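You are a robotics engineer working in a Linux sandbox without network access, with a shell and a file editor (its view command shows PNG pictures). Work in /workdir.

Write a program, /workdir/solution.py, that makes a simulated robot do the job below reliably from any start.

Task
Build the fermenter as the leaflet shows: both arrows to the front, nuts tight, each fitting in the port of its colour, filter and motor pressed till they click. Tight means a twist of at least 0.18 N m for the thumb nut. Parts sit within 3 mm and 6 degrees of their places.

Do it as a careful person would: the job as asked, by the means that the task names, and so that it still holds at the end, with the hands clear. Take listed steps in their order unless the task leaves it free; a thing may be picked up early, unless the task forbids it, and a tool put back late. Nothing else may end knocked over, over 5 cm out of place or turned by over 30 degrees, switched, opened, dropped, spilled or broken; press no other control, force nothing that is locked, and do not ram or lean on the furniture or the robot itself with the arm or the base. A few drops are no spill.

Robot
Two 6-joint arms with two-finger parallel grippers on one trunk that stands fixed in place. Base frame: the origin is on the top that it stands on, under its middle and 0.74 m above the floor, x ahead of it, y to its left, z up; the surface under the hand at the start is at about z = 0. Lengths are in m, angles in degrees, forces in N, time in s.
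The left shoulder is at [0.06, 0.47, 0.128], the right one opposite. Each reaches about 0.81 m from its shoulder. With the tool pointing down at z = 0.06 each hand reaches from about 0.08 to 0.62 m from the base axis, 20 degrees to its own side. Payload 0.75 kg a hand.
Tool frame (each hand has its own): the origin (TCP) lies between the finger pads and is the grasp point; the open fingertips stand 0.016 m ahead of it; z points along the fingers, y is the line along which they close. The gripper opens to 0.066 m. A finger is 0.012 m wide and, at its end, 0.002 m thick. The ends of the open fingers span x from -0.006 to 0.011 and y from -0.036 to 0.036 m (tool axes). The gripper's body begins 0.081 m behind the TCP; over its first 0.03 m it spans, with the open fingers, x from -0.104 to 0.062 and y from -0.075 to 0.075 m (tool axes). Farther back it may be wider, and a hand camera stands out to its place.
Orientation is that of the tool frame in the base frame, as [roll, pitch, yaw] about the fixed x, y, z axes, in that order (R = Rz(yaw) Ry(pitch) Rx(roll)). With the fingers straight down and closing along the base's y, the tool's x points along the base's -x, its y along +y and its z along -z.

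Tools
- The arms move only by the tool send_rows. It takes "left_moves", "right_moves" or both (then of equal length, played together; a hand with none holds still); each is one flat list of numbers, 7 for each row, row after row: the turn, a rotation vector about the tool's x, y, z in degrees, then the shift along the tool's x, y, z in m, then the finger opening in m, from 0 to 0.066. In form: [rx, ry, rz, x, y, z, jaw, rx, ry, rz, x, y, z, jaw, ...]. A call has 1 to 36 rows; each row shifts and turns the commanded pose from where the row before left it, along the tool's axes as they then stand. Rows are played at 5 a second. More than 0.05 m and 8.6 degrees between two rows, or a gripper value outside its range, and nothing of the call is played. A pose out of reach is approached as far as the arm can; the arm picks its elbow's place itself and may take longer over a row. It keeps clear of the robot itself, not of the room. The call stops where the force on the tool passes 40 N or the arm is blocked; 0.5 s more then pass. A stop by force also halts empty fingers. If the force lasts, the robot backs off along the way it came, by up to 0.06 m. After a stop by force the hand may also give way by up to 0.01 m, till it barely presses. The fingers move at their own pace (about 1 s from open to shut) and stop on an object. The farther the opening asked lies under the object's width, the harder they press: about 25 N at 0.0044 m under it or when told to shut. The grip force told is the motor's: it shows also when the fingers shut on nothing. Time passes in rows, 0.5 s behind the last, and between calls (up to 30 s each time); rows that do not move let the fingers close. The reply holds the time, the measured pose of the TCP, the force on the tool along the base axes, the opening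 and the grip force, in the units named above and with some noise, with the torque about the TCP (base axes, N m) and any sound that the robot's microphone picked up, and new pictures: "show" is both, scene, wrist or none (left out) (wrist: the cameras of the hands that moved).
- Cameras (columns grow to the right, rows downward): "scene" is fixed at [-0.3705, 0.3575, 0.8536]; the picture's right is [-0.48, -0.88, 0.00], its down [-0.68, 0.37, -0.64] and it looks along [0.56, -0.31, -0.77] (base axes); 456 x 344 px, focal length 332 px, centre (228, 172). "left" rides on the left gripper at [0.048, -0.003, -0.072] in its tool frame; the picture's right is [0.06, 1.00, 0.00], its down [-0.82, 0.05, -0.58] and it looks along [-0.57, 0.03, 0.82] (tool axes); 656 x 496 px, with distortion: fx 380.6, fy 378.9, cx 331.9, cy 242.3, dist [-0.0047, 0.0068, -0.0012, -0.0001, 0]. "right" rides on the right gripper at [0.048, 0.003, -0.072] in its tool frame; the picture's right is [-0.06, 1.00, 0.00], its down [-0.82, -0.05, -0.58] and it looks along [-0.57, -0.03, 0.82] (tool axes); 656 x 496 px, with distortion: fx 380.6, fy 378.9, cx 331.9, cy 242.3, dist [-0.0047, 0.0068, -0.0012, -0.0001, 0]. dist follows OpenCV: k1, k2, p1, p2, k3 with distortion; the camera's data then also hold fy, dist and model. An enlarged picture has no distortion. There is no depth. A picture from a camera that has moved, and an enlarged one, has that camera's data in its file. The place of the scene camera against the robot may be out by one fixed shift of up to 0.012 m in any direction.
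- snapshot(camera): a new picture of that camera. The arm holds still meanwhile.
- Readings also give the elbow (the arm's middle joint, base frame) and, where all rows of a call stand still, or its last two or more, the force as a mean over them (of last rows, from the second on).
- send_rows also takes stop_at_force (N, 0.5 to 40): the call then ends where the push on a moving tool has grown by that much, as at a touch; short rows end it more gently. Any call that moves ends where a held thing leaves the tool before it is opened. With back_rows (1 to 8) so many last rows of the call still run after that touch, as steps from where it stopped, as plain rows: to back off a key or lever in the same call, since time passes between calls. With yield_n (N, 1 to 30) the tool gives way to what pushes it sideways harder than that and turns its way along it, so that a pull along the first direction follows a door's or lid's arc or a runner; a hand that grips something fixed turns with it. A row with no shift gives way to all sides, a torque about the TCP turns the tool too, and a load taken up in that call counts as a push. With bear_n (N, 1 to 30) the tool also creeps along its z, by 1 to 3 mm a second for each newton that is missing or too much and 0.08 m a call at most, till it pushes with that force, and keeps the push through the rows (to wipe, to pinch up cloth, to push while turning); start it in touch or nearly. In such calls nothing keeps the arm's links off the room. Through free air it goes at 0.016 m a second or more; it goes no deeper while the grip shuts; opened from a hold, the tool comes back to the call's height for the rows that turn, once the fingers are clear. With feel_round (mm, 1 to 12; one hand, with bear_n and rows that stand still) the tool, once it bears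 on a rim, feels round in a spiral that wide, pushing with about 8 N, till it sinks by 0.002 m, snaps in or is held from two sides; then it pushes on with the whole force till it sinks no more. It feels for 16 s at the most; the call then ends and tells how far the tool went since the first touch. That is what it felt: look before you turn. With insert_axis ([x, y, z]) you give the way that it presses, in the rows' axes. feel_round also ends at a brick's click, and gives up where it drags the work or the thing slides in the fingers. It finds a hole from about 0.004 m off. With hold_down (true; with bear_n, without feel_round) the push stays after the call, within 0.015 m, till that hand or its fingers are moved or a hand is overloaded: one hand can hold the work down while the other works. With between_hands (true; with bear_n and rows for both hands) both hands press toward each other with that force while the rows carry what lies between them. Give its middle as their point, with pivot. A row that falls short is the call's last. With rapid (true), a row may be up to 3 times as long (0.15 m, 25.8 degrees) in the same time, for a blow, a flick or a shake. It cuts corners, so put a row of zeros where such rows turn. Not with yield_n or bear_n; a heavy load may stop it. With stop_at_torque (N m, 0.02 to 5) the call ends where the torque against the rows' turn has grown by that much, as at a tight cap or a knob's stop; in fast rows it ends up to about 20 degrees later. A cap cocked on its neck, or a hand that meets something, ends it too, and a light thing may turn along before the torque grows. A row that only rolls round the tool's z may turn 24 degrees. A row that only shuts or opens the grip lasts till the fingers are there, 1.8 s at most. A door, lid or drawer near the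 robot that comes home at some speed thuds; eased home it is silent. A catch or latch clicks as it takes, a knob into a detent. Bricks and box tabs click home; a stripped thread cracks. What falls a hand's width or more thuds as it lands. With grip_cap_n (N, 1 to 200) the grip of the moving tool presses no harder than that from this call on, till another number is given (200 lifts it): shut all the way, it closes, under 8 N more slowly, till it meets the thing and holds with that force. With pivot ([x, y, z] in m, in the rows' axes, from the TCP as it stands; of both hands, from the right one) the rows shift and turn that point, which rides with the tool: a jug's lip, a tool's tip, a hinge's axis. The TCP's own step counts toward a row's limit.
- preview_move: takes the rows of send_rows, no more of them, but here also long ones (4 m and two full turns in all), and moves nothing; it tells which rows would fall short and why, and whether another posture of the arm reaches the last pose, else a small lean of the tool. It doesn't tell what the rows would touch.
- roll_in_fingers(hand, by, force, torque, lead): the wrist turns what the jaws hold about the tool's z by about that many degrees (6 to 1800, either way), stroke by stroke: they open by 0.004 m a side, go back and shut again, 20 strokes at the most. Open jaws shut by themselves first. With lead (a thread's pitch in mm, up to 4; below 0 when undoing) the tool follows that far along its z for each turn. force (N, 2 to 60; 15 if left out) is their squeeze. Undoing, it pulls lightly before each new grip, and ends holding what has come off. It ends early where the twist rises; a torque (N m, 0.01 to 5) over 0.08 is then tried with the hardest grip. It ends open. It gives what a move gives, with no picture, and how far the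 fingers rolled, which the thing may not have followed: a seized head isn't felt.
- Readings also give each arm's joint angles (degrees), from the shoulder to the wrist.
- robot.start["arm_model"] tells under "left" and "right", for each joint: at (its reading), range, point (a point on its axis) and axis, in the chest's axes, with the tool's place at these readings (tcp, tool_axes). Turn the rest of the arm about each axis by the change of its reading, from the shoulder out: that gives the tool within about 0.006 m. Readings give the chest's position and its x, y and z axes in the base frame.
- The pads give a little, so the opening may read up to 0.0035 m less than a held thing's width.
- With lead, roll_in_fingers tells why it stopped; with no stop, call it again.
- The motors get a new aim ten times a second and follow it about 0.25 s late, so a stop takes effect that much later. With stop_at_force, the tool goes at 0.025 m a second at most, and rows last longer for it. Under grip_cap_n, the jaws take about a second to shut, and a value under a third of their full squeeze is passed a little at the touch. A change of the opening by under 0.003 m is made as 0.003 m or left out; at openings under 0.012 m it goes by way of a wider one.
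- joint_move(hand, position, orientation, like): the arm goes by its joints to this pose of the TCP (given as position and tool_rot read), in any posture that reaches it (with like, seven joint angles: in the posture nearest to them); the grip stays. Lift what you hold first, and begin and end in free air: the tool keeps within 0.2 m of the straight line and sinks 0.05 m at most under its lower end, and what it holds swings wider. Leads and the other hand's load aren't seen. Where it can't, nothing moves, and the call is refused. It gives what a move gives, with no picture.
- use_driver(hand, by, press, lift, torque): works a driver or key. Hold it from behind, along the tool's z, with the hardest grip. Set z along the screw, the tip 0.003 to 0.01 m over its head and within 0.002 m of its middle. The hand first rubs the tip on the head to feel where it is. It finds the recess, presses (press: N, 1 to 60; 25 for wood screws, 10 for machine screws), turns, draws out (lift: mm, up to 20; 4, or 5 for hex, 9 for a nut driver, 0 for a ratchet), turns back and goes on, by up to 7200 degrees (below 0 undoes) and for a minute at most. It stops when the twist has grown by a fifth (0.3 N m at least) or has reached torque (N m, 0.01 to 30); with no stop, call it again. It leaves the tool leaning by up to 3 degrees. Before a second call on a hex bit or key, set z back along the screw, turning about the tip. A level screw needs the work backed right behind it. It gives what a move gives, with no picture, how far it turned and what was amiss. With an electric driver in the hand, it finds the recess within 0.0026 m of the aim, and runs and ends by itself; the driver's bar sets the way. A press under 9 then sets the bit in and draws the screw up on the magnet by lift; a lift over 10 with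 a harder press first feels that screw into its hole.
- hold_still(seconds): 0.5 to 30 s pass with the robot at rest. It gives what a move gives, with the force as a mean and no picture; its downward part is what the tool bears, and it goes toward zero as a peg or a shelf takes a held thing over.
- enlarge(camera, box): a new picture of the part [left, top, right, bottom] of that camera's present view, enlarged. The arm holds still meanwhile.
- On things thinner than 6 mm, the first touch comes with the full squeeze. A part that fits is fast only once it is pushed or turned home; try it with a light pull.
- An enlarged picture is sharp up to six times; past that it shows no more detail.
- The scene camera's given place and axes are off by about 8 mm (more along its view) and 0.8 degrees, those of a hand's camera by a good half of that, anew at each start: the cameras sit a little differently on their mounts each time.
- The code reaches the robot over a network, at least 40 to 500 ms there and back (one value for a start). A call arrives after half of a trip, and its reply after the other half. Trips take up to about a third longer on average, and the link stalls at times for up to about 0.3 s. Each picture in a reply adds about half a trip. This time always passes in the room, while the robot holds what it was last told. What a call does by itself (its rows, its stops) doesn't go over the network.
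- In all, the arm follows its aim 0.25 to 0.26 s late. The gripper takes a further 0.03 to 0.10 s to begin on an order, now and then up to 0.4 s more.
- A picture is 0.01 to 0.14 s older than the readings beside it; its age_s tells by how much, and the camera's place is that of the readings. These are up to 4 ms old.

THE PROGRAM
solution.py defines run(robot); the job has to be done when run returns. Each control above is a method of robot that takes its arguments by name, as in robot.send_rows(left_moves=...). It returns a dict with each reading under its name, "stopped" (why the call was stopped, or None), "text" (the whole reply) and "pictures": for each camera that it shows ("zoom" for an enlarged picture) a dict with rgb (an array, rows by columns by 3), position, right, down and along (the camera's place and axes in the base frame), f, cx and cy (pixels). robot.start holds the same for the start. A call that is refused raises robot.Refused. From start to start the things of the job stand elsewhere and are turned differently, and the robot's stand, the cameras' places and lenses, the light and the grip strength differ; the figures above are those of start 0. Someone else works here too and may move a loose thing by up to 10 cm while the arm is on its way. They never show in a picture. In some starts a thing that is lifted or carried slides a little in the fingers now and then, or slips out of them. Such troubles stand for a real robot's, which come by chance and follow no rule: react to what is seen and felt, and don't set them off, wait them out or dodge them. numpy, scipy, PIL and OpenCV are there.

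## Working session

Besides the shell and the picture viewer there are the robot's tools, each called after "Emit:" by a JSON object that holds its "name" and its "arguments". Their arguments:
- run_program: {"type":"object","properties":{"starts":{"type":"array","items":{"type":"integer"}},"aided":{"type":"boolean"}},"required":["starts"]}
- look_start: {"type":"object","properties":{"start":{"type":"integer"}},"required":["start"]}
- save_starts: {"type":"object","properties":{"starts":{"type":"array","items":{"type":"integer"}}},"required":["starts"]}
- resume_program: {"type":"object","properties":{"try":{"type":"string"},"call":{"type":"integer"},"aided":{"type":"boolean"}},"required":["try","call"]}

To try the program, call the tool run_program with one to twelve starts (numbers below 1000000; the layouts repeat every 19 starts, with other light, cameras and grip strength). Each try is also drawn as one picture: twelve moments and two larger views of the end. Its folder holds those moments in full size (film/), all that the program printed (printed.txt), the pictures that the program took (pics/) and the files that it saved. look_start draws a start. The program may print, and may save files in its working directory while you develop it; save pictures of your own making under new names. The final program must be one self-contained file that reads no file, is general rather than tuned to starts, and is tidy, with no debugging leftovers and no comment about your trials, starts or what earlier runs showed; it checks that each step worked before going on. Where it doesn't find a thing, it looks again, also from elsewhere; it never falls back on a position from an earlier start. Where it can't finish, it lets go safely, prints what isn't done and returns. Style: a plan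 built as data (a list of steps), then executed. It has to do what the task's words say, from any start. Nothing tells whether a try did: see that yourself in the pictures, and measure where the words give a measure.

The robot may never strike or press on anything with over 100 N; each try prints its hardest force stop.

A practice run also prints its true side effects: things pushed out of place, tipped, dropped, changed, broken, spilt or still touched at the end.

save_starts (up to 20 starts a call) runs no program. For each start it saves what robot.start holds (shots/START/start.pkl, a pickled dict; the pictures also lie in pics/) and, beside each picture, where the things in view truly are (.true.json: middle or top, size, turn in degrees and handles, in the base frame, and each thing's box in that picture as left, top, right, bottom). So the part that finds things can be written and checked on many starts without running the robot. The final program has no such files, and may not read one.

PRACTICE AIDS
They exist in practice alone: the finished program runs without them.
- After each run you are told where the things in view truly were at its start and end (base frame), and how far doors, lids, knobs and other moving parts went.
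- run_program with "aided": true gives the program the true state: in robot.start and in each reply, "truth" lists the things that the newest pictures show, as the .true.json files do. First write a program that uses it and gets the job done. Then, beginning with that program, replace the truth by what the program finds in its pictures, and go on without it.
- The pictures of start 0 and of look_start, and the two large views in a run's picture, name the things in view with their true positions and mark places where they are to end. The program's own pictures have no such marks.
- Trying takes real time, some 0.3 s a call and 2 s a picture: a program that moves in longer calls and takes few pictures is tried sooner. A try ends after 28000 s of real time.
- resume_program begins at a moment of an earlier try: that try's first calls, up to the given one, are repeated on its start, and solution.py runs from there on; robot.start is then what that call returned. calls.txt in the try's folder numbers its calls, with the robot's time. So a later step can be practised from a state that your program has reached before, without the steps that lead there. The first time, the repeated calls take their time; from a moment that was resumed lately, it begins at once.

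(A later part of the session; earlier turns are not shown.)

Emit:
{"name": "run_program", "arguments": {"starts": [76,77,78,79,80,81,82,83,84,85,86,88], "aided": true}}

```text
start 76: the program ran to its end; ended at 1176 s after 627 calls; force stops 0; side effects: none; picture: runs/039_start76/film.png
truly, at the start (base frame, m): stirrer shaft middle [0.391, -0.1, 0.073], turned -80.0 degrees; head plate middle [0.039, 0.275, 0.017], turned -65.0 degrees; acidity probe middle [0.261, -0.351, 0.082], turned -69.0 degrees; oxygen probe middle [0.241, -0.3, 0.082], turned -69.0 degrees; temperature probe middle [0.189, -0.32, 0.084], turned -69.0 degrees; air pipe middle [0.169, -0.269, 0.079], turned -69.0 degrees; condenser middle [0.221, -0.249, 0.131], turned -69.0 degrees; thumb nut middle [0.211, 0.233, 0.009], turned 49.0 degrees; thumb nut middle [0.175, 0.289, 0.009], turned -161.0 degrees; air filter middle [0.209, -0.372, 0.122], turned 111.0 degrees; stirrer motor middle [0.003, -0.227, 0.018], turned 164.0 degrees; probe holder middle [0.215, -0.31, 0.057], turned -69.0 degrees; reagent jar cap middle [0.548, 0.56, 0.098], turned -75.0 degrees; leaflet middle [0.464, 0.237, 0.133], turned -76.0 degrees; reagent jar middle [0.548, 0.56, 0.052], turned -75.0 degrees
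truly, at the end (base frame, m): stirrer shaft middle [0.167, -0.05, 0.109], turned -49.0 degrees; head plate middle [0.167, -0.05, 0.155], turned -90.0 degrees; acidity probe middle [0.139, -0.03, 0.124], turned 30.0 degrees; oxygen probe middle [0.139, -0.07, 0.124], turned -90.0 degrees; temperature probe middle [0.178, -0.083, 0.126], turned -13.0 degrees; air pipe middle [0.178, -0.017, 0.121], turned -60.0 degrees; condenser middle [0.201, -0.05, 0.173], turned -40.0 degrees; thumb nut middle [0.168, 0.028, 0.154], turned -35.0 degrees; thumb nut middle [0.168, -0.128, 0.155], turned 32.0 degrees; air filter middle [0.178, -0.017, 0.194], turned -172.0 degrees; stirrer motor middle [0.167, -0.05, 0.204], turned 100.0 degrees; probe holder middle [0.215, -0.31, 0.057], turned -69.0 degrees; leaflet middle [0.464, 0.237, 0.133], turned -76.0 degrees
The fermenter is built.

start 77: the program ran to its end; ended at 1155 s after 622 calls; force stops 0; side effects: none; picture: runs/039_start77/film.png
truly, at the start (base frame, m): stirrer shaft middle [0.278, 0.176, 0.073], turned -12.0 degrees; head plate middle [0.06, 0.198, 0.017], turned 100.0 degrees; acidity probe middle [0.247, -0.389, 0.082], turned -84.0 degrees; oxygen probe middle [0.241, -0.335, 0.082], turned -84.0 degrees; temperature probe middle [0.186, -0.341, 0.084], turned -84.0 degrees; air pipe middle [0.18, -0.286, 0.079], turned -84.0 degrees; condenser middle [0.235, -0.28, 0.131], turned -84.0 degrees; thumb nut middle [0.15, 0.347, 0.009], turned -88.0 degrees; thumb nut middle [0.18, 0.295, 0.009], turned 129.0 degrees; air filter middle [0.192, -0.395, 0.122], turned 96.0 degrees; stirrer motor middle [0.035, -0.254, 0.018], turned 71.0 degrees; probe holder middle [0.214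, -0.338, 0.057], turned -84.0 degrees; reagent jar cap middle [0.548, 0.56, 0.098], turned -75.0 degrees; reagent jar middle [0.548, 0.56, 0.052], turned -75.0 degrees; leaflet middle [0.491, 0.164, 0.133], turned -85.0 degrees
truly, at the end (base frame, m): stirrer shaft middle [0.169, -0.05, 0.109], turned -32.0 degrees; head plate middle [0.168, -0.05, 0.155], turned -91.0 degrees; acidity probe middle [0.141, -0.029, 0.124], turned 21.0 degrees; oxygen probe middle [0.141, -0.071, 0.124], turned -90.0 degrees; temperature probe middle [0.178, -0.083, 0.126], turned -10.0 degrees; air pipe middle [0.179, -0.018, 0.121], turned -63.0 degrees; condenser middle [0.202, -0.05, 0.173], turned -50.0 degrees; thumb nut middle [0.168, 0.028, 0.154], turned 173.0 degrees; thumb nut middle [0.168, -0.128, 0.155], turned -22.0 degrees; air filter middle [0.179, -0.018, 0.194], turned 175.0 degrees; stirrer motor middle [0.168, -0.05, 0.204], turned 89.0 degrees; probe holder middle [0.214, -0.338, 0.057], turned -84.0 degrees
The fermenter is built.

start 78: the program ran to its end; ended at 1347 s after 548 calls; force stops 0; side effects: none; picture: runs/039_start78/film.png
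truly, at the start (base frame, m): stirrer shaft middle [0.214, 0.162, 0.073], turned 39.0 degrees; head plate middle [0.012, 0.25, 0.017], turned -62.0 degrees; acidity probe middle [0.29, -0.343, 0.082], turned -79.0 degrees; oxygen probe middle [0.28, -0.289, 0.082], turned -79.0 degrees; temperature probe middle [0.225, -0.3, 0.084], turned -79.0 degrees; air pipe middle [0.214, -0.246, 0.079], turned -79.0 degrees; condenser middle [0.269, -0.235, 0.131], turned -79.0 degrees; thumb nut middle [0.16, 0.282, 0.009], turned -53.0 degrees; thumb nut middle [0.219, 0.264, 0.009], turned 89.0 degrees; air filter middle [0.235, -0.354, 0.122], turned 101.0 degrees; stirrer motor middle [0.02, -0.248, 0.018], turned 19.0 degrees; probe holder middle [0.252, -0.294, 0.057], turned -79.0 degrees; reagent jar cap middle [0.548, 0.56, 0.098], turned -75.0 degrees; reagent jar middle [0.548, 0.56, 0.052], turned -75.0 degrees; leaflet middle [0.505, 0.166, 0.133], turned -90.0 degrees; fermenter stand middle [0.168, -0.05, 0.079], turned -90.0 degrees
truly, at the end (base frame, m): stirrer shaft middle [0.167, -0.05, 0.109], turned 19.0 degrees; head plate middle [0.168, -0.05, 0.155], turned -90.0 degrees; acidity probe middle [0.14, -0.031, 0.124], turned 28.0 degrees; oxygen probe middle [0.141, -0.07, 0.124], turned -90.0 degrees; temperature probe middle [0.178, -0.082, 0.126], turned -20.0 degrees; air pipe middle [0.178, -0.018, 0.121], turned -61.0 degrees; condenser middle [0.202, -0.051, 0.173], turned -50.0 degrees; thumb nut middle [0.168, 0.028, 0.154], turned -132.0 degrees; thumb nut middle [0.168, -0.128, 0.155], turned -62.0 degrees; air filter middle [0.178, -0.018, 0.194], turned 170.0 degrees; stirrer motor middle [0.168, -0.05, 0.204], turned -180.0 degrees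; probe holder middle [0.252, -0.294, 0.057], turned -79.0 degrees; reagent jar cap middle [0.548, 0.56, 0.098], turned -75.0 degrees; reagent jar middle [0.548, 0.56, 0.052], turned -75.0 degrees
place motor: the motor is not where it was
The fermenter is built.

start 79: the program ran to its end; ended at 1182 s after 648 calls; force stops 0; side effects: none; picture: runs/039_start79/film.png
truly, at the start (base frame, m): stirrer shaft middle [0.319, 0.0, 0.073], turned 88.0 degrees; head plate middle [0.035, 0.268, 0.017], turned 136.0 degrees; acidity probe middle [0.257, -0.327, 0.082], turned -89.0 degrees; oxygen probe middle [0.256, -0.272, 0.082], turned -89.0 degrees; temperature probe middle [0.2, -0.273, 0.084], turned -89.0 degrees; air pipe middle [0.199, -0.218, 0.079], turned -89.0 degrees; condenser middle [0.255, -0.217, 0.131], turned -89.0 degrees; thumb nut middle [0.279, 0.19, 0.009], turned 96.0 degrees; thumb nut middle [0.234, 0.25, 0.009], turned 66.0 degrees; air filter middle [0.201, -0.328, 0.122], turned 91.0 degrees; stirrer motor middle [0.095, -0.195, 0.018], turned 20.0 degrees; probe holder middle [0.228, -0.273, 0.057], turned -89.0 degrees; reagent jar cap middle [0.548, 0.56, 0.098], turned -75.0 degrees; reagent jar middle [0.548, 0.56, 0.052], turned -75.0 degrees; leaflet middle [0.502, 0.177, 0.133], turned -88.0 degrees; fermenter stand middle [0.168, -0.05, 0.079], turned -90.0 degrees
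truly, at the end (base frame, m): stirrer shaft middle [0.168, -0.05, 0.109], turned 107.0 degrees; head plate middle [0.168, -0.049, 0.155], turned -90.0 degrees; acidity probe middle [0.14, -0.029, 0.124], turned 2.0 degrees; oxygen probe middle [0.141, -0.07, 0.124], turned -89.0 degrees; temperature probe middle [0.178, -0.081, 0.126], turned -30.0 degrees; air pipe middle [0.178, -0.018, 0.121], turned -59.0 degrees; condenser middle [0.202, -0.049, 0.173], turned -60.0 degrees; thumb nut middle [0.168, 0.028, 0.154], turned 24.0 degrees; thumb nut middle [0.168, -0.128, 0.155], turned -174.0 degrees; air filter middle [0.178, -0.018, 0.194], turned 147.0 degrees; stirrer motor middle [0.168, -0.049, 0.204], turned -21.0 degrees; probe holder middle [0.228, -0.273, 0.057], turned -89.0 degrees; reagent jar cap middle [0.548, 0.56, 0.098], turned -75.0 degrees; reagent jar middle [0.548, 0.56, 0.052], turned -75.0 degrees; leaflet middle [0.502, 0.177, 0.133], turned -88.0 degrees
The fermenter is built.

start 80: the program ran to its end; ended at 1195 s after 561 calls; force stops 0; side effects: none; picture: runs/039_start80/film.png
truly, at the start (base frame, m): stirrer shaft middle [0.235, 0.379, 0.073], turned -152.0 degrees; head plate middle [0.075, 0.161, 0.017], turned 173.0 degrees; acidity probe middle [0.21, -0.364, 0.082], turned -126.0 degrees; oxygen probe middle [0.243, -0.32, 0.082], turned -126.0 degrees; temperature probe middle [0.197, -0.287, 0.084], turned -126.0 degrees; air pipe middle [0.23, -0.243, 0.079], turned -126.0 degrees; condenser middle [0.275, -0.275, 0.131], turned -126.0 degrees; thumb nut middle [0.091, 0.279, 0.009], turned 98.0 degrees; thumb nut middle [0.218, 0.209, 0.009], turned 161.0 degrees; air filter middle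 [0.165, -0.332, 0.122], turned 54.0 degrees; stirrer motor middle [0.009, -0.178, 0.018], turned 41.0 degrees; reagent jar cap middle [0.548, 0.56, 0.098], turned -75.0 degrees; probe holder middle [0.22, -0.304, 0.057], turned -126.0 degrees; reagent jar middle [0.548, 0.56, 0.052], turned -75.0 degrees; glass slide carton middle [0.548, -0.63, 0.014], turned -83.0 degrees; leaflet middle [0.458, 0.154, 0.133], turned -104.0 degrees
truly, at the end (base frame, m): stirrer shaft middle [0.168, -0.05, 0.109], turned 159.0 degrees; head plate middle [0.169, -0.05, 0.155], turned -90.0 degrees; acidity probe middle [0.141, -0.031, 0.124], turned -29.0 degrees; oxygen probe middle [0.14, -0.071, 0.124], turned -100.0 degrees; temperature probe middle [0.179, -0.083, 0.126], turned -70.0 degrees; air pipe middle [0.179, -0.018, 0.121], turned -68.0 degrees; condenser middle [0.203, -0.05, 0.173], turned -120.0 degrees; thumb nut middle [0.168, -0.128, 0.155], turned -104.0 degrees; thumb nut middle [0.168, 0.028, 0.154], turned 57.0 degrees; air filter middle [0.18, -0.018, 0.194], turned 109.0 degrees; stirrer motor middle [0.169, -0.05, 0.204], turned 19.0 degrees; probe holder middle [0.22, -0.304, 0.057], turned -126.0 degrees; reagent jar cap middle [0.548, 0.56, 0.098], turned -75.0 degrees; reagent jar middle [0.548, 0.56, 0.052], turned -75.0 degrees; leaflet middle [0.458, 0.154, 0.133], turned -104.0 degrees
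The fermenter is built.

start 81: the program ran to its end; ended at 1250 s after 595 calls; force stops 0; side effects: none; picture: runs/039_start81/film.png
truly, at the start (base frame, m): stirrer shaft middle [0.191, 0.284, 0.073], turned -65.0 degrees; head plate middle [0.018, 0.277, 0.017], turned -114.0 degrees; acidity probe middle [0.332, -0.281, 0.082], turned -72.0 degrees; oxygen probe middle [0.314, -0.229, 0.082], turned -72.0 degrees; temperature probe middle [0.261, -0.247, 0.084], turned -72.0 degrees; air pipe middle [0.244, -0.195, 0.079], turned -72.0 degrees; condenser middle [0.297, -0.177, 0.131], turned -72.0 degrees; thumb nut middle [0.184, 0.4, 0.009], turned 147.0 degrees; thumb nut middle [0.24, 0.378, 0.009], turned 77.0 degrees; air filter middle [0.278, -0.299, 0.122], turned 108.0 degrees; stirrer motor middle [0.095, -0.184, 0.018], turned 106.0 degrees; probe holder middle [0.288, -0.238, 0.057], turned -72.0 degrees; fermenter stand middle [0.168, 0.05, 0.079], turned -90.0 degrees; leaflet middle [0.452, 0.331, 0.133], turned -76.0 degrees
truly, at the end (base frame, m): stirrer shaft middle [0.168, 0.052, 0.109], turned -94.0 degrees; head plate middle [0.169, 0.052, 0.155], turned -90.0 degrees; acidity probe middle [0.142, 0.071, 0.124], turned -80.0 degrees; oxygen probe middle [0.14, 0.032, 0.124], turned -51.0 degrees; temperature probe middle [0.179, 0.019, 0.126], turned -20.0 degrees; air pipe middle [0.178, 0.084, 0.121], turned 71.0 degrees; condenser middle [0.202, 0.051, 0.173], turned -20.0 degrees; thumb nut middle [0.168, -0.027, 0.155], turned 102.0 degrees; thumb nut middle [0.168, 0.129, 0.154], turned -29.0 degrees; air filter middle [0.179, 0.084, 0.194], turned 180.0 degrees; stirrer motor middle [0.169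, 0.052, 0.204], turned -52.0 degrees; leaflet middle [0.452, 0.331, 0.133], turned -76.0 degrees; probe holder middle [0.288, -0.238, 0.057], turned -72.0 degrees; glass slide carton middle [0.548, -0.53, 0.014], turned -83.0 degrees
The fermenter is built.

start 82: the program ran to its end; ended at 1131 s after 592 calls; force stops 0; side effects: none; picture: runs/039_start82/film.png
truly, at the start (base frame, m): stirrer shaft middle [0.232, 0.174, 0.073], turned 70.0 degrees; head plate middle [0.046, 0.16, 0.017], turned 17.0 degrees; acidity probe middle [0.25, -0.354, 0.082], turned -119.0 degrees; oxygen probe middle [0.277, -0.306, 0.082], turned -119.0 degrees; temperature probe middle [0.228, -0.279, 0.084], turned -119.0 degrees; air pipe middle [0.255, -0.231, 0.079], turned -119.0 degrees; condenser middle [0.304, -0.258, 0.131], turned -119.0 degrees; thumb nut middle [0.177, 0.303, 0.009], turned 84.0 degrees; thumb nut middle [0.229, 0.34, 0.009], turned -70.0 degrees; air filter middle [0.201, -0.327, 0.122], turned 61.0 degrees; stirrer motor middle [0.002, -0.207, 0.018], turned 169.0 degrees; probe holder middle [0.252, -0.293, 0.057], turned -119.0 degrees; reagent jar cap middle [0.548, 0.56, 0.098], turned -75.0 degrees; reagent jar middle [0.548, 0.56, 0.052], turned -75.0 degrees; fermenter stand middle [0.168, -0.05, 0.079], turned -90.0 degrees; leaflet middle [0.479, 0.138, 0.133], turned -83.0 degrees
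truly, at the end (base frame, m): stirrer shaft middle [0.168, -0.05, 0.109], turned 50.0 degrees; head plate middle [0.169, -0.049, 0.155], turned -90.0 degrees; acidity probe middle [0.141, -0.029, 0.124], turned -20.0 degrees; oxygen probe middle [0.141, -0.07, 0.124], turned -101.0 degrees; temperature probe middle [0.179, -0.082, 0.126], turned -50.0 degrees; air pipe middle [0.179, -0.017, 0.121], turned -54.0 degrees; condenser middle [0.203, -0.048, 0.173], turned -80.0 degrees; thumb nut middle [0.168, -0.128, 0.155], turned -168.0 degrees; thumb nut middle [0.168, 0.028, 0.154], turned -172.0 degrees; air filter middle [0.179, -0.017, 0.194], turned 135.0 degrees; stirrer motor middle [0.169, -0.049, 0.204], turned 8.0 degrees; probe holder middle [0.252, -0.293, 0.057], turned -119.0 degrees
The fermenter is built.

start 83: the program ran to its end; ended at 1222 s after 647 calls; force stops 0; side effects: none; picture: runs/039_start83/film.png
truly, at the start (base frame, m): stirrer shaft middle [0.327, -0.113, 0.073], turned -101.0 degrees; head plate middle [0.163, 0.149, 0.017], turned 3.0 degrees; acidity probe middle [0.265, -0.37, 0.082], turned -114.0 degrees; oxygen probe middle [0.287, -0.32, 0.082], turned -114.0 degrees; temperature probe middle [0.236, -0.297, 0.084], turned -114.0 degrees; air pipe middle [0.258, -0.247, 0.079], turned -114.0 degrees; condenser middle [0.309, -0.269, 0.131], turned -114.0 degrees; thumb nut middle [0.182, 0.303, 0.009], turned 40.0 degrees; thumb nut middle [0.234, 0.348, 0.009], turned -93.0 degrees; air filter middle [0.213, -0.347, 0.122], turned 66.0 degrees; stirrer motor middle [0.075, -0.282, 0.018], turned -161.0 degrees; probe holder middle [0.261, -0.308, 0.057], turned -114.0 degrees; reagent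 jar cap middle [0.548, 0.56, 0.098], turned -75.0 degrees; leaflet middle [0.463, 0.222, 0.133], turned -95.0 degrees; reagent jar middle [0.548, 0.56, 0.052], turned -75.0 degrees; fermenter stand middle [0.168, -0.05, 0.079], turned -90.0 degrees
truly, at the end (base frame, m): stirrer shaft middle [0.168, -0.051, 0.109], turned -77.0 degrees; head plate middle [0.169, -0.05, 0.155], turned -90.0 degrees; acidity probe middle [0.141, -0.03, 0.124], turned -14.0 degrees; oxygen probe middle [0.141, -0.071, 0.124], turned -89.0 degrees; temperature probe middle [0.18, -0.083, 0.126], turned -40.0 degrees; air pipe middle [0.179, -0.019, 0.121], turned -66.0 degrees; condenser middle [0.203, -0.051, 0.173], turned -121.0 degrees; thumb nut middle [0.168, 0.028, 0.154], turned -105.0 degrees; thumb nut middle [0.168, -0.128, 0.155], turned 82.0 degrees; air filter middle [0.179, -0.019, 0.194], turned 140.0 degrees; stirrer motor middle [0.169, -0.05, 0.204], turned 79.0 degrees; probe holder middle [0.261, -0.308, 0.057], turned -114.0 degrees; reagent jar cap middle [0.548, 0.56, 0.098], turned -75.0 degrees; leaflet middle [0.463, 0.222, 0.133], turned -95.0 degrees; reagent jar middle [0.548, 0.56, 0.052], turned -75.0 degrees
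place second nut: the second nut is not where it was
The fermenter is built.

start 84: the program ran to its end; ended at 1188 s after 558 calls; force stops 0; side effects: none; picture: runs/039_start84/film.png
truly, at the start (base frame, m): stirrer shaft middle [0.178, 0.243, 0.073], turned 91.0 degrees; head plate middle [0.017, 0.275, 0.017], turned 98.0 degrees; acidity probe middle [0.281, -0.235, 0.082], turned -72.0 degrees; oxygen probe middle [0.264, -0.182, 0.082], turned -72.0 degrees; temperature probe middle [0.211, -0.199, 0.084], turned -72.0 degrees; air pipe middle [0.194, -0.147, 0.079], turned -72.0 degrees; condenser middle [0.248, -0.13, 0.131], turned -72.0 degrees; thumb nut middle [0.257, 0.323, 0.009], turned 74.0 degrees; thumb nut middle [0.212, 0.407, 0.009], turned -64.0 degrees; air filter middle [0.227, -0.251, 0.122], turned 108.0 degrees; stirrer motor middle [0.078, -0.283, 0.018], turned -113.0 degrees; probe holder middle [0.237, -0.191, 0.057], turned -72.0 degrees; fermenter stand middle [0.168, 0.05, 0.079], turned -90.0 degrees; leaflet middle [0.405, 0.369, 0.133], turned -88.0 degrees
truly, at the end (base frame, m): stirrer shaft middle [0.168, 0.051, 0.109], turned 72.0 degrees; head plate middle [0.169, 0.051, 0.155], turned -90.0 degrees; acidity probe middle [0.141, 0.071, 0.124], turned -90.0 degrees; oxygen probe middle [0.141, 0.031, 0.124], turned -57.0 degrees; temperature probe middle [0.179, 0.019, 0.126], turned -30.0 degrees; air pipe middle [0.179, 0.083, 0.121], turned -81.0 degrees; condenser middle [0.203, 0.05, 0.173], turned -60.0 degrees; thumb nut middle [0.168, 0.128, 0.154], turned -30.0 degrees; thumb nut middle [0.168, -0.028, 0.155], turned -115.0 degrees; air filter middle [0.179, 0.083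, 0.194], turned 168.0 degrees; stirrer motor middle [0.169, 0.051, 0.204], turned -10.0 degrees; leaflet middle [0.405, 0.369, 0.133], turned -88.0 degrees; probe holder middle [0.237, -0.191, 0.057], turned -72.0 degrees; glass slide carton middle [0.548, -0.53, 0.014], turned -83.0 degrees
The fermenter is built.

start 85: the program ran to its end; ended at 1419 s after 694 calls; force stops 0; side effects: none; picture: runs/039_start85/film.png
truly, at the start (base frame, m): stirrer shaft middle [0.178, 0.176, 0.073], turned -61.0 degrees; head plate middle [0.019, 0.228, 0.017], turned 85.0 degrees; acidity probe middle [0.304, -0.403, 0.082], turned -78.0 degrees; oxygen probe middle [0.293, -0.349, 0.082], turned -78.0 degrees; temperature probe middle [0.238, -0.361, 0.084], turned -78.0 degrees; air pipe middle [0.226, -0.307, 0.079], turned -78.0 degrees; condenser middle [0.281, -0.296, 0.131], turned -78.0 degrees; thumb nut middle [0.29, 0.165, 0.009], turned 100.0 degrees; thumb nut middle [0.21, 0.317, 0.009], turned 117.0 degrees; air filter middle [0.249, -0.415, 0.122], turned 102.0 degrees; stirrer motor middle [0.085, -0.265, 0.018], turned -136.0 degrees; probe holder middle [0.265, -0.355, 0.057], turned -78.0 degrees; reagent jar cap middle [0.548, 0.56, 0.098], turned -75.0 degrees; reagent jar middle [0.548, 0.56, 0.052], turned -75.0 degrees; leaflet middle [0.501, 0.212, 0.133], turned -94.0 degrees
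truly, at the end (base frame, m): stirrer shaft middle [0.169, -0.048, 0.109], turned -68.0 degrees; head plate middle [0.169, -0.047, 0.155], turned -90.0 degrees; acidity probe middle [0.142, -0.028, 0.124], turned 41.0 degrees; oxygen probe middle [0.142, -0.068, 0.124], turned -87.0 degrees; temperature probe middle [0.18, -0.079, 0.126], turned 11.0 degrees; air pipe middle [0.179, -0.015, 0.121], turned -59.0 degrees; condenser middle [0.204, -0.048, 0.173], turned -90.0 degrees; thumb nut middle [0.17, -0.126, 0.155], turned -43.0 degrees; thumb nut middle [0.168, 0.03, 0.154], turned 13.0 degrees; air filter middle [0.179, -0.015, 0.194], turned -159.0 degrees; stirrer motor middle [0.169, -0.047, 0.204], turned 76.0 degrees; probe holder middle [0.265, -0.355, 0.057], turned -78.0 degrees; reagent jar cap middle [0.548, 0.56, 0.098], turned -75.0 degrees; reagent jar middle [0.548, 0.56, 0.052], turned -75.0 degrees; leaflet middle [0.501, 0.212, 0.133], turned -94.0 degrees
The fermenter is built.

start 86: the program ran to its end; ended at 1252 s after 617 calls; force stops 0; side effects: none; picture: runs/039_start86/film.png
truly, at the start (base frame, m): stirrer shaft middle [0.249, 0.254, 0.073], turned -166.0 degrees; head plate middle [0.07, 0.265, 0.017], turned -94.0 degrees; acidity probe middle [0.347, -0.274, 0.082], turned -54.0 degrees; oxygen probe middle [0.315, -0.23, 0.082], turned -54.0 degrees; temperature probe middle [0.269, -0.263, 0.084], turned -54.0 degrees; air pipe middle [0.237, -0.219, 0.079], turned -54.0 degrees; condenser middle [0.282, -0.186, 0.131], turned -54.0 degrees; thumb nut middle [0.273, 0.41, 0.009], turned 63.0 degrees; thumb nut middle [0.216, 0.345, 0.009], turned 149.0 degrees; air filter middle [0.302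, -0.307, 0.122], turned 126.0 degrees; stirrer motor middle [0.09, -0.189, 0.018], turned -3.0 degrees; probe holder middle [0.292, -0.246, 0.057], turned -54.0 degrees; fermenter stand middle [0.168, 0.05, 0.079], turned -90.0 degrees; leaflet middle [0.455, 0.292, 0.133], turned -90.0 degrees
truly, at the end (base frame, m): stirrer shaft middle [0.168, 0.05, 0.109], turned 164.0 degrees; head plate middle [0.168, 0.051, 0.155], turned -91.0 degrees; acidity probe middle [0.14, 0.071, 0.124], turned -61.0 degrees; oxygen probe middle [0.141, 0.032, 0.124], turned -51.0 degrees; temperature probe middle [0.178, 0.018, 0.126], turned -21.0 degrees; air pipe middle [0.179, 0.083, 0.121], turned 79.0 degrees; condenser middle [0.203, 0.051, 0.173], turned -21.0 degrees; thumb nut middle [0.168, 0.128, 0.154], turned -54.0 degrees; thumb nut middle [0.168, -0.028, 0.155], turned 138.0 degrees; air filter middle [0.179, 0.083, 0.194], turned -151.0 degrees; stirrer motor middle [0.168, 0.051, 0.204], turned -59.0 degrees; probe holder middle [0.292, -0.246, 0.057], turned -54.0 degrees; leaflet middle [0.455, 0.292, 0.133], turned -90.0 degrees; reagent jar cap middle [0.548, 0.66, 0.098], turned -75.0 degrees; glass slide carton middle [0.548, -0.53, 0.014], turned -83.0 degrees
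The fermenter is built.

start 88: the program ran to its end; ended at 1314 s after 667 calls; force stops 0; side effects: none; picture: runs/039_start88/film.png
truly, at the start (base frame, m): stirrer shaft middle [0.196, 0.166, 0.073], turned -47.0 degrees; head plate middle [0.037, 0.25, 0.017], turned -99.0 degrees; acidity probe middle [0.353, -0.384, 0.082], turned -83.0 degrees; oxygen probe middle [0.346, -0.33, 0.082], turned -83.0 degrees; temperature probe middle [0.29, -0.337, 0.084], turned -83.0 degrees; air pipe middle [0.284, -0.282, 0.079], turned -83.0 degrees; condenser middle [0.339, -0.275, 0.131], turned -83.0 degrees; thumb nut middle [0.151, 0.304, 0.009], turned -18.0 degrees; thumb nut middle [0.201, 0.284, 0.009], turned -112.0 degrees; air filter middle [0.297, -0.391, 0.122], turned 97.0 degrees; stirrer motor middle [0.055, -0.258, 0.018], turned -122.0 degrees; probe holder middle [0.318, -0.333, 0.057], turned -83.0 degrees; reagent jar cap middle [0.548, 0.56, 0.098], turned -75.0 degrees; reagent jar middle [0.548, 0.56, 0.052], turned -75.0 degrees
truly, at the end (base frame, m): stirrer shaft middle [0.169, -0.046, 0.109], turned -55.0 degrees; head plate middle [0.169, -0.046, 0.155], turned -89.0 degrees; acidity probe middle [0.142, -0.026, 0.124], turned 31.0 degrees; oxygen probe middle [0.141, -0.067, 0.124], turned -99.0 degrees; temperature probe middle [0.18, -0.078, 0.126], turned 0.0 degrees; air pipe middle [0.178, -0.014, 0.121], turned -59.0 degrees; condenser middle [0.203, -0.046, 0.173], turned -39.0 degrees; thumb nut middle [0.167, 0.031, 0.154], turned -123.0 degrees; thumb nut middle [0.17, -0.125, 0.155], turned 82.0 degrees; air filter middle [0.178, -0.014, 0.194], turned -171.0 degrees; stirrer motor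 middle [0.169, -0.046, 0.204], turned 92.0 degrees; probe holder middle [0.318, -0.333, 0.057], turned -83.0 degrees; reagent jar middle [0.548, 0.56, 0.052], turned -75.0 degrees
place first nut: the first nut is not where it was
The fermenter is built.
```

```bash
cd /workdir && ls && wc -l src/*.py && python dev/brief.py 039 "JAM" 200 | head -60
```

```text
dev
out
pics
runs
shots
solution.py
src
src_old1
src_old2
src_old3
src_old4
src_old5
start0
  105 src/10_head.py
  247 src/20_fit.py
  159 src/30_parts.py
  148 src/40_kin.py
  158 src/45_room.py
  152 src/50_arm.py
  242 src/60_bench.py
   66 src/63_seed.py
  108 src/65_find.py
  383 src/70_job.py
   56 src/80_plan.py
 1824 total
== 039_start76 627 END t=1176 real=1680
== 039_start77 622 END t=1155 real=1664
92 place first nut: p/l/10 l.fir 81/84(3,1,1) l.fir 74/84(3,1,1) l.pla 210/219(4,1,1) l.HAND 55/57(5,1,0)........JAM@112 l.pla 206/217(4,1,1) l.HAND 52/57(5,1,0).....pIN l.pla 374/389(4,1,1) l.fir 72/
== 039_start78 548 END t=1347 real=1814
197 place second nut: p/l/30 l.sec 59/86(-6,2,0) l.sec 63/86(-5,2,0) l.sec 82/93(-5,2,1) l.pla 78/91(-5,2,0) l.HAND 50/71(-4,2,1)[0,2,0,-2,2,2]....JAM@211 l.pla 98/111(-4,2,0) l.HAND 55/70(-5,2,0)....
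== 039_start79 648 END t=1182 real=1739
== 039_start80 561 END t=1195 real=1684
== 039_start81 595 END t=1250 real=1741
87 place first nut: p/l/0 l.fir 60/79(11,0,-1) l.fir 66/78(11,0,0) l.pla 143/144(13,0,0) l.HAND 50/56(12,0,1).......JAM@108 l.pla 130/134(13,0,1) l.HAND 53/56(12,0,0)....pIN l.pla 297/314(13,0,0) l.fi
470 place filter: p/r/-20 r.hol 207/232(12,-2,0) r.fil 66/66(13,-1,0) r.hol 193/213(12,-2,0) r.fil 65/65(13,-1,0) r.pla 55/61(13,0,1) l.pla 139/141(12,-1,0) l.HAND 23/24(12,-1,0)............JAM@503 r.
== 039_start82 592 END t=1132 real=1652
== 039_start83 647 END t=1222 real=1678
37 place shaft: s/r/0 r.sha 135/160(6,4,-1) r.sha 113/136(6,4,-1) r.sta 54/62(5,3,0) l.sta 150/201(6,2,1) l.HAND 94/116(6,2,1)..............pppppJAM@76 r.sta 55/69(5,3,0) l.sta 149/199(6,2,1) l.HAND 1
== 039_start84 558 END t=1188 real=1706
== 039_start85 694 END t=1419 real=1986
214 place second nut: p/l/30 l.sec 59/89(-1,1,0) l.sec 61/89(-1,1,0) l.sec 80/99(-1,1,2) l.pla 124/142(-3,0,1) l.HAND 59/72(-3,0,1)....JAM@232 l.pla 109/123(-3,0,1) l.HAND 53/70(-3,0,0)[0,0,0,-2,0,-1]
== 039_start86 617 END t=1252 real=1809
== 039_start88 667 END t=1314 real=1797
102 place first nut: p/l/0 l.fir 58/78(0,-3,-1) l.fir 6/78(-50,5,0) l.fir 3/77(-58,-6,0) <<107 the first nut is not where it was>> loc(0,-3,0) p/l/0 l.fir 67/78(0,-2,1) l.fir 67/77(0,-2,1) l.pla 145/1
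```

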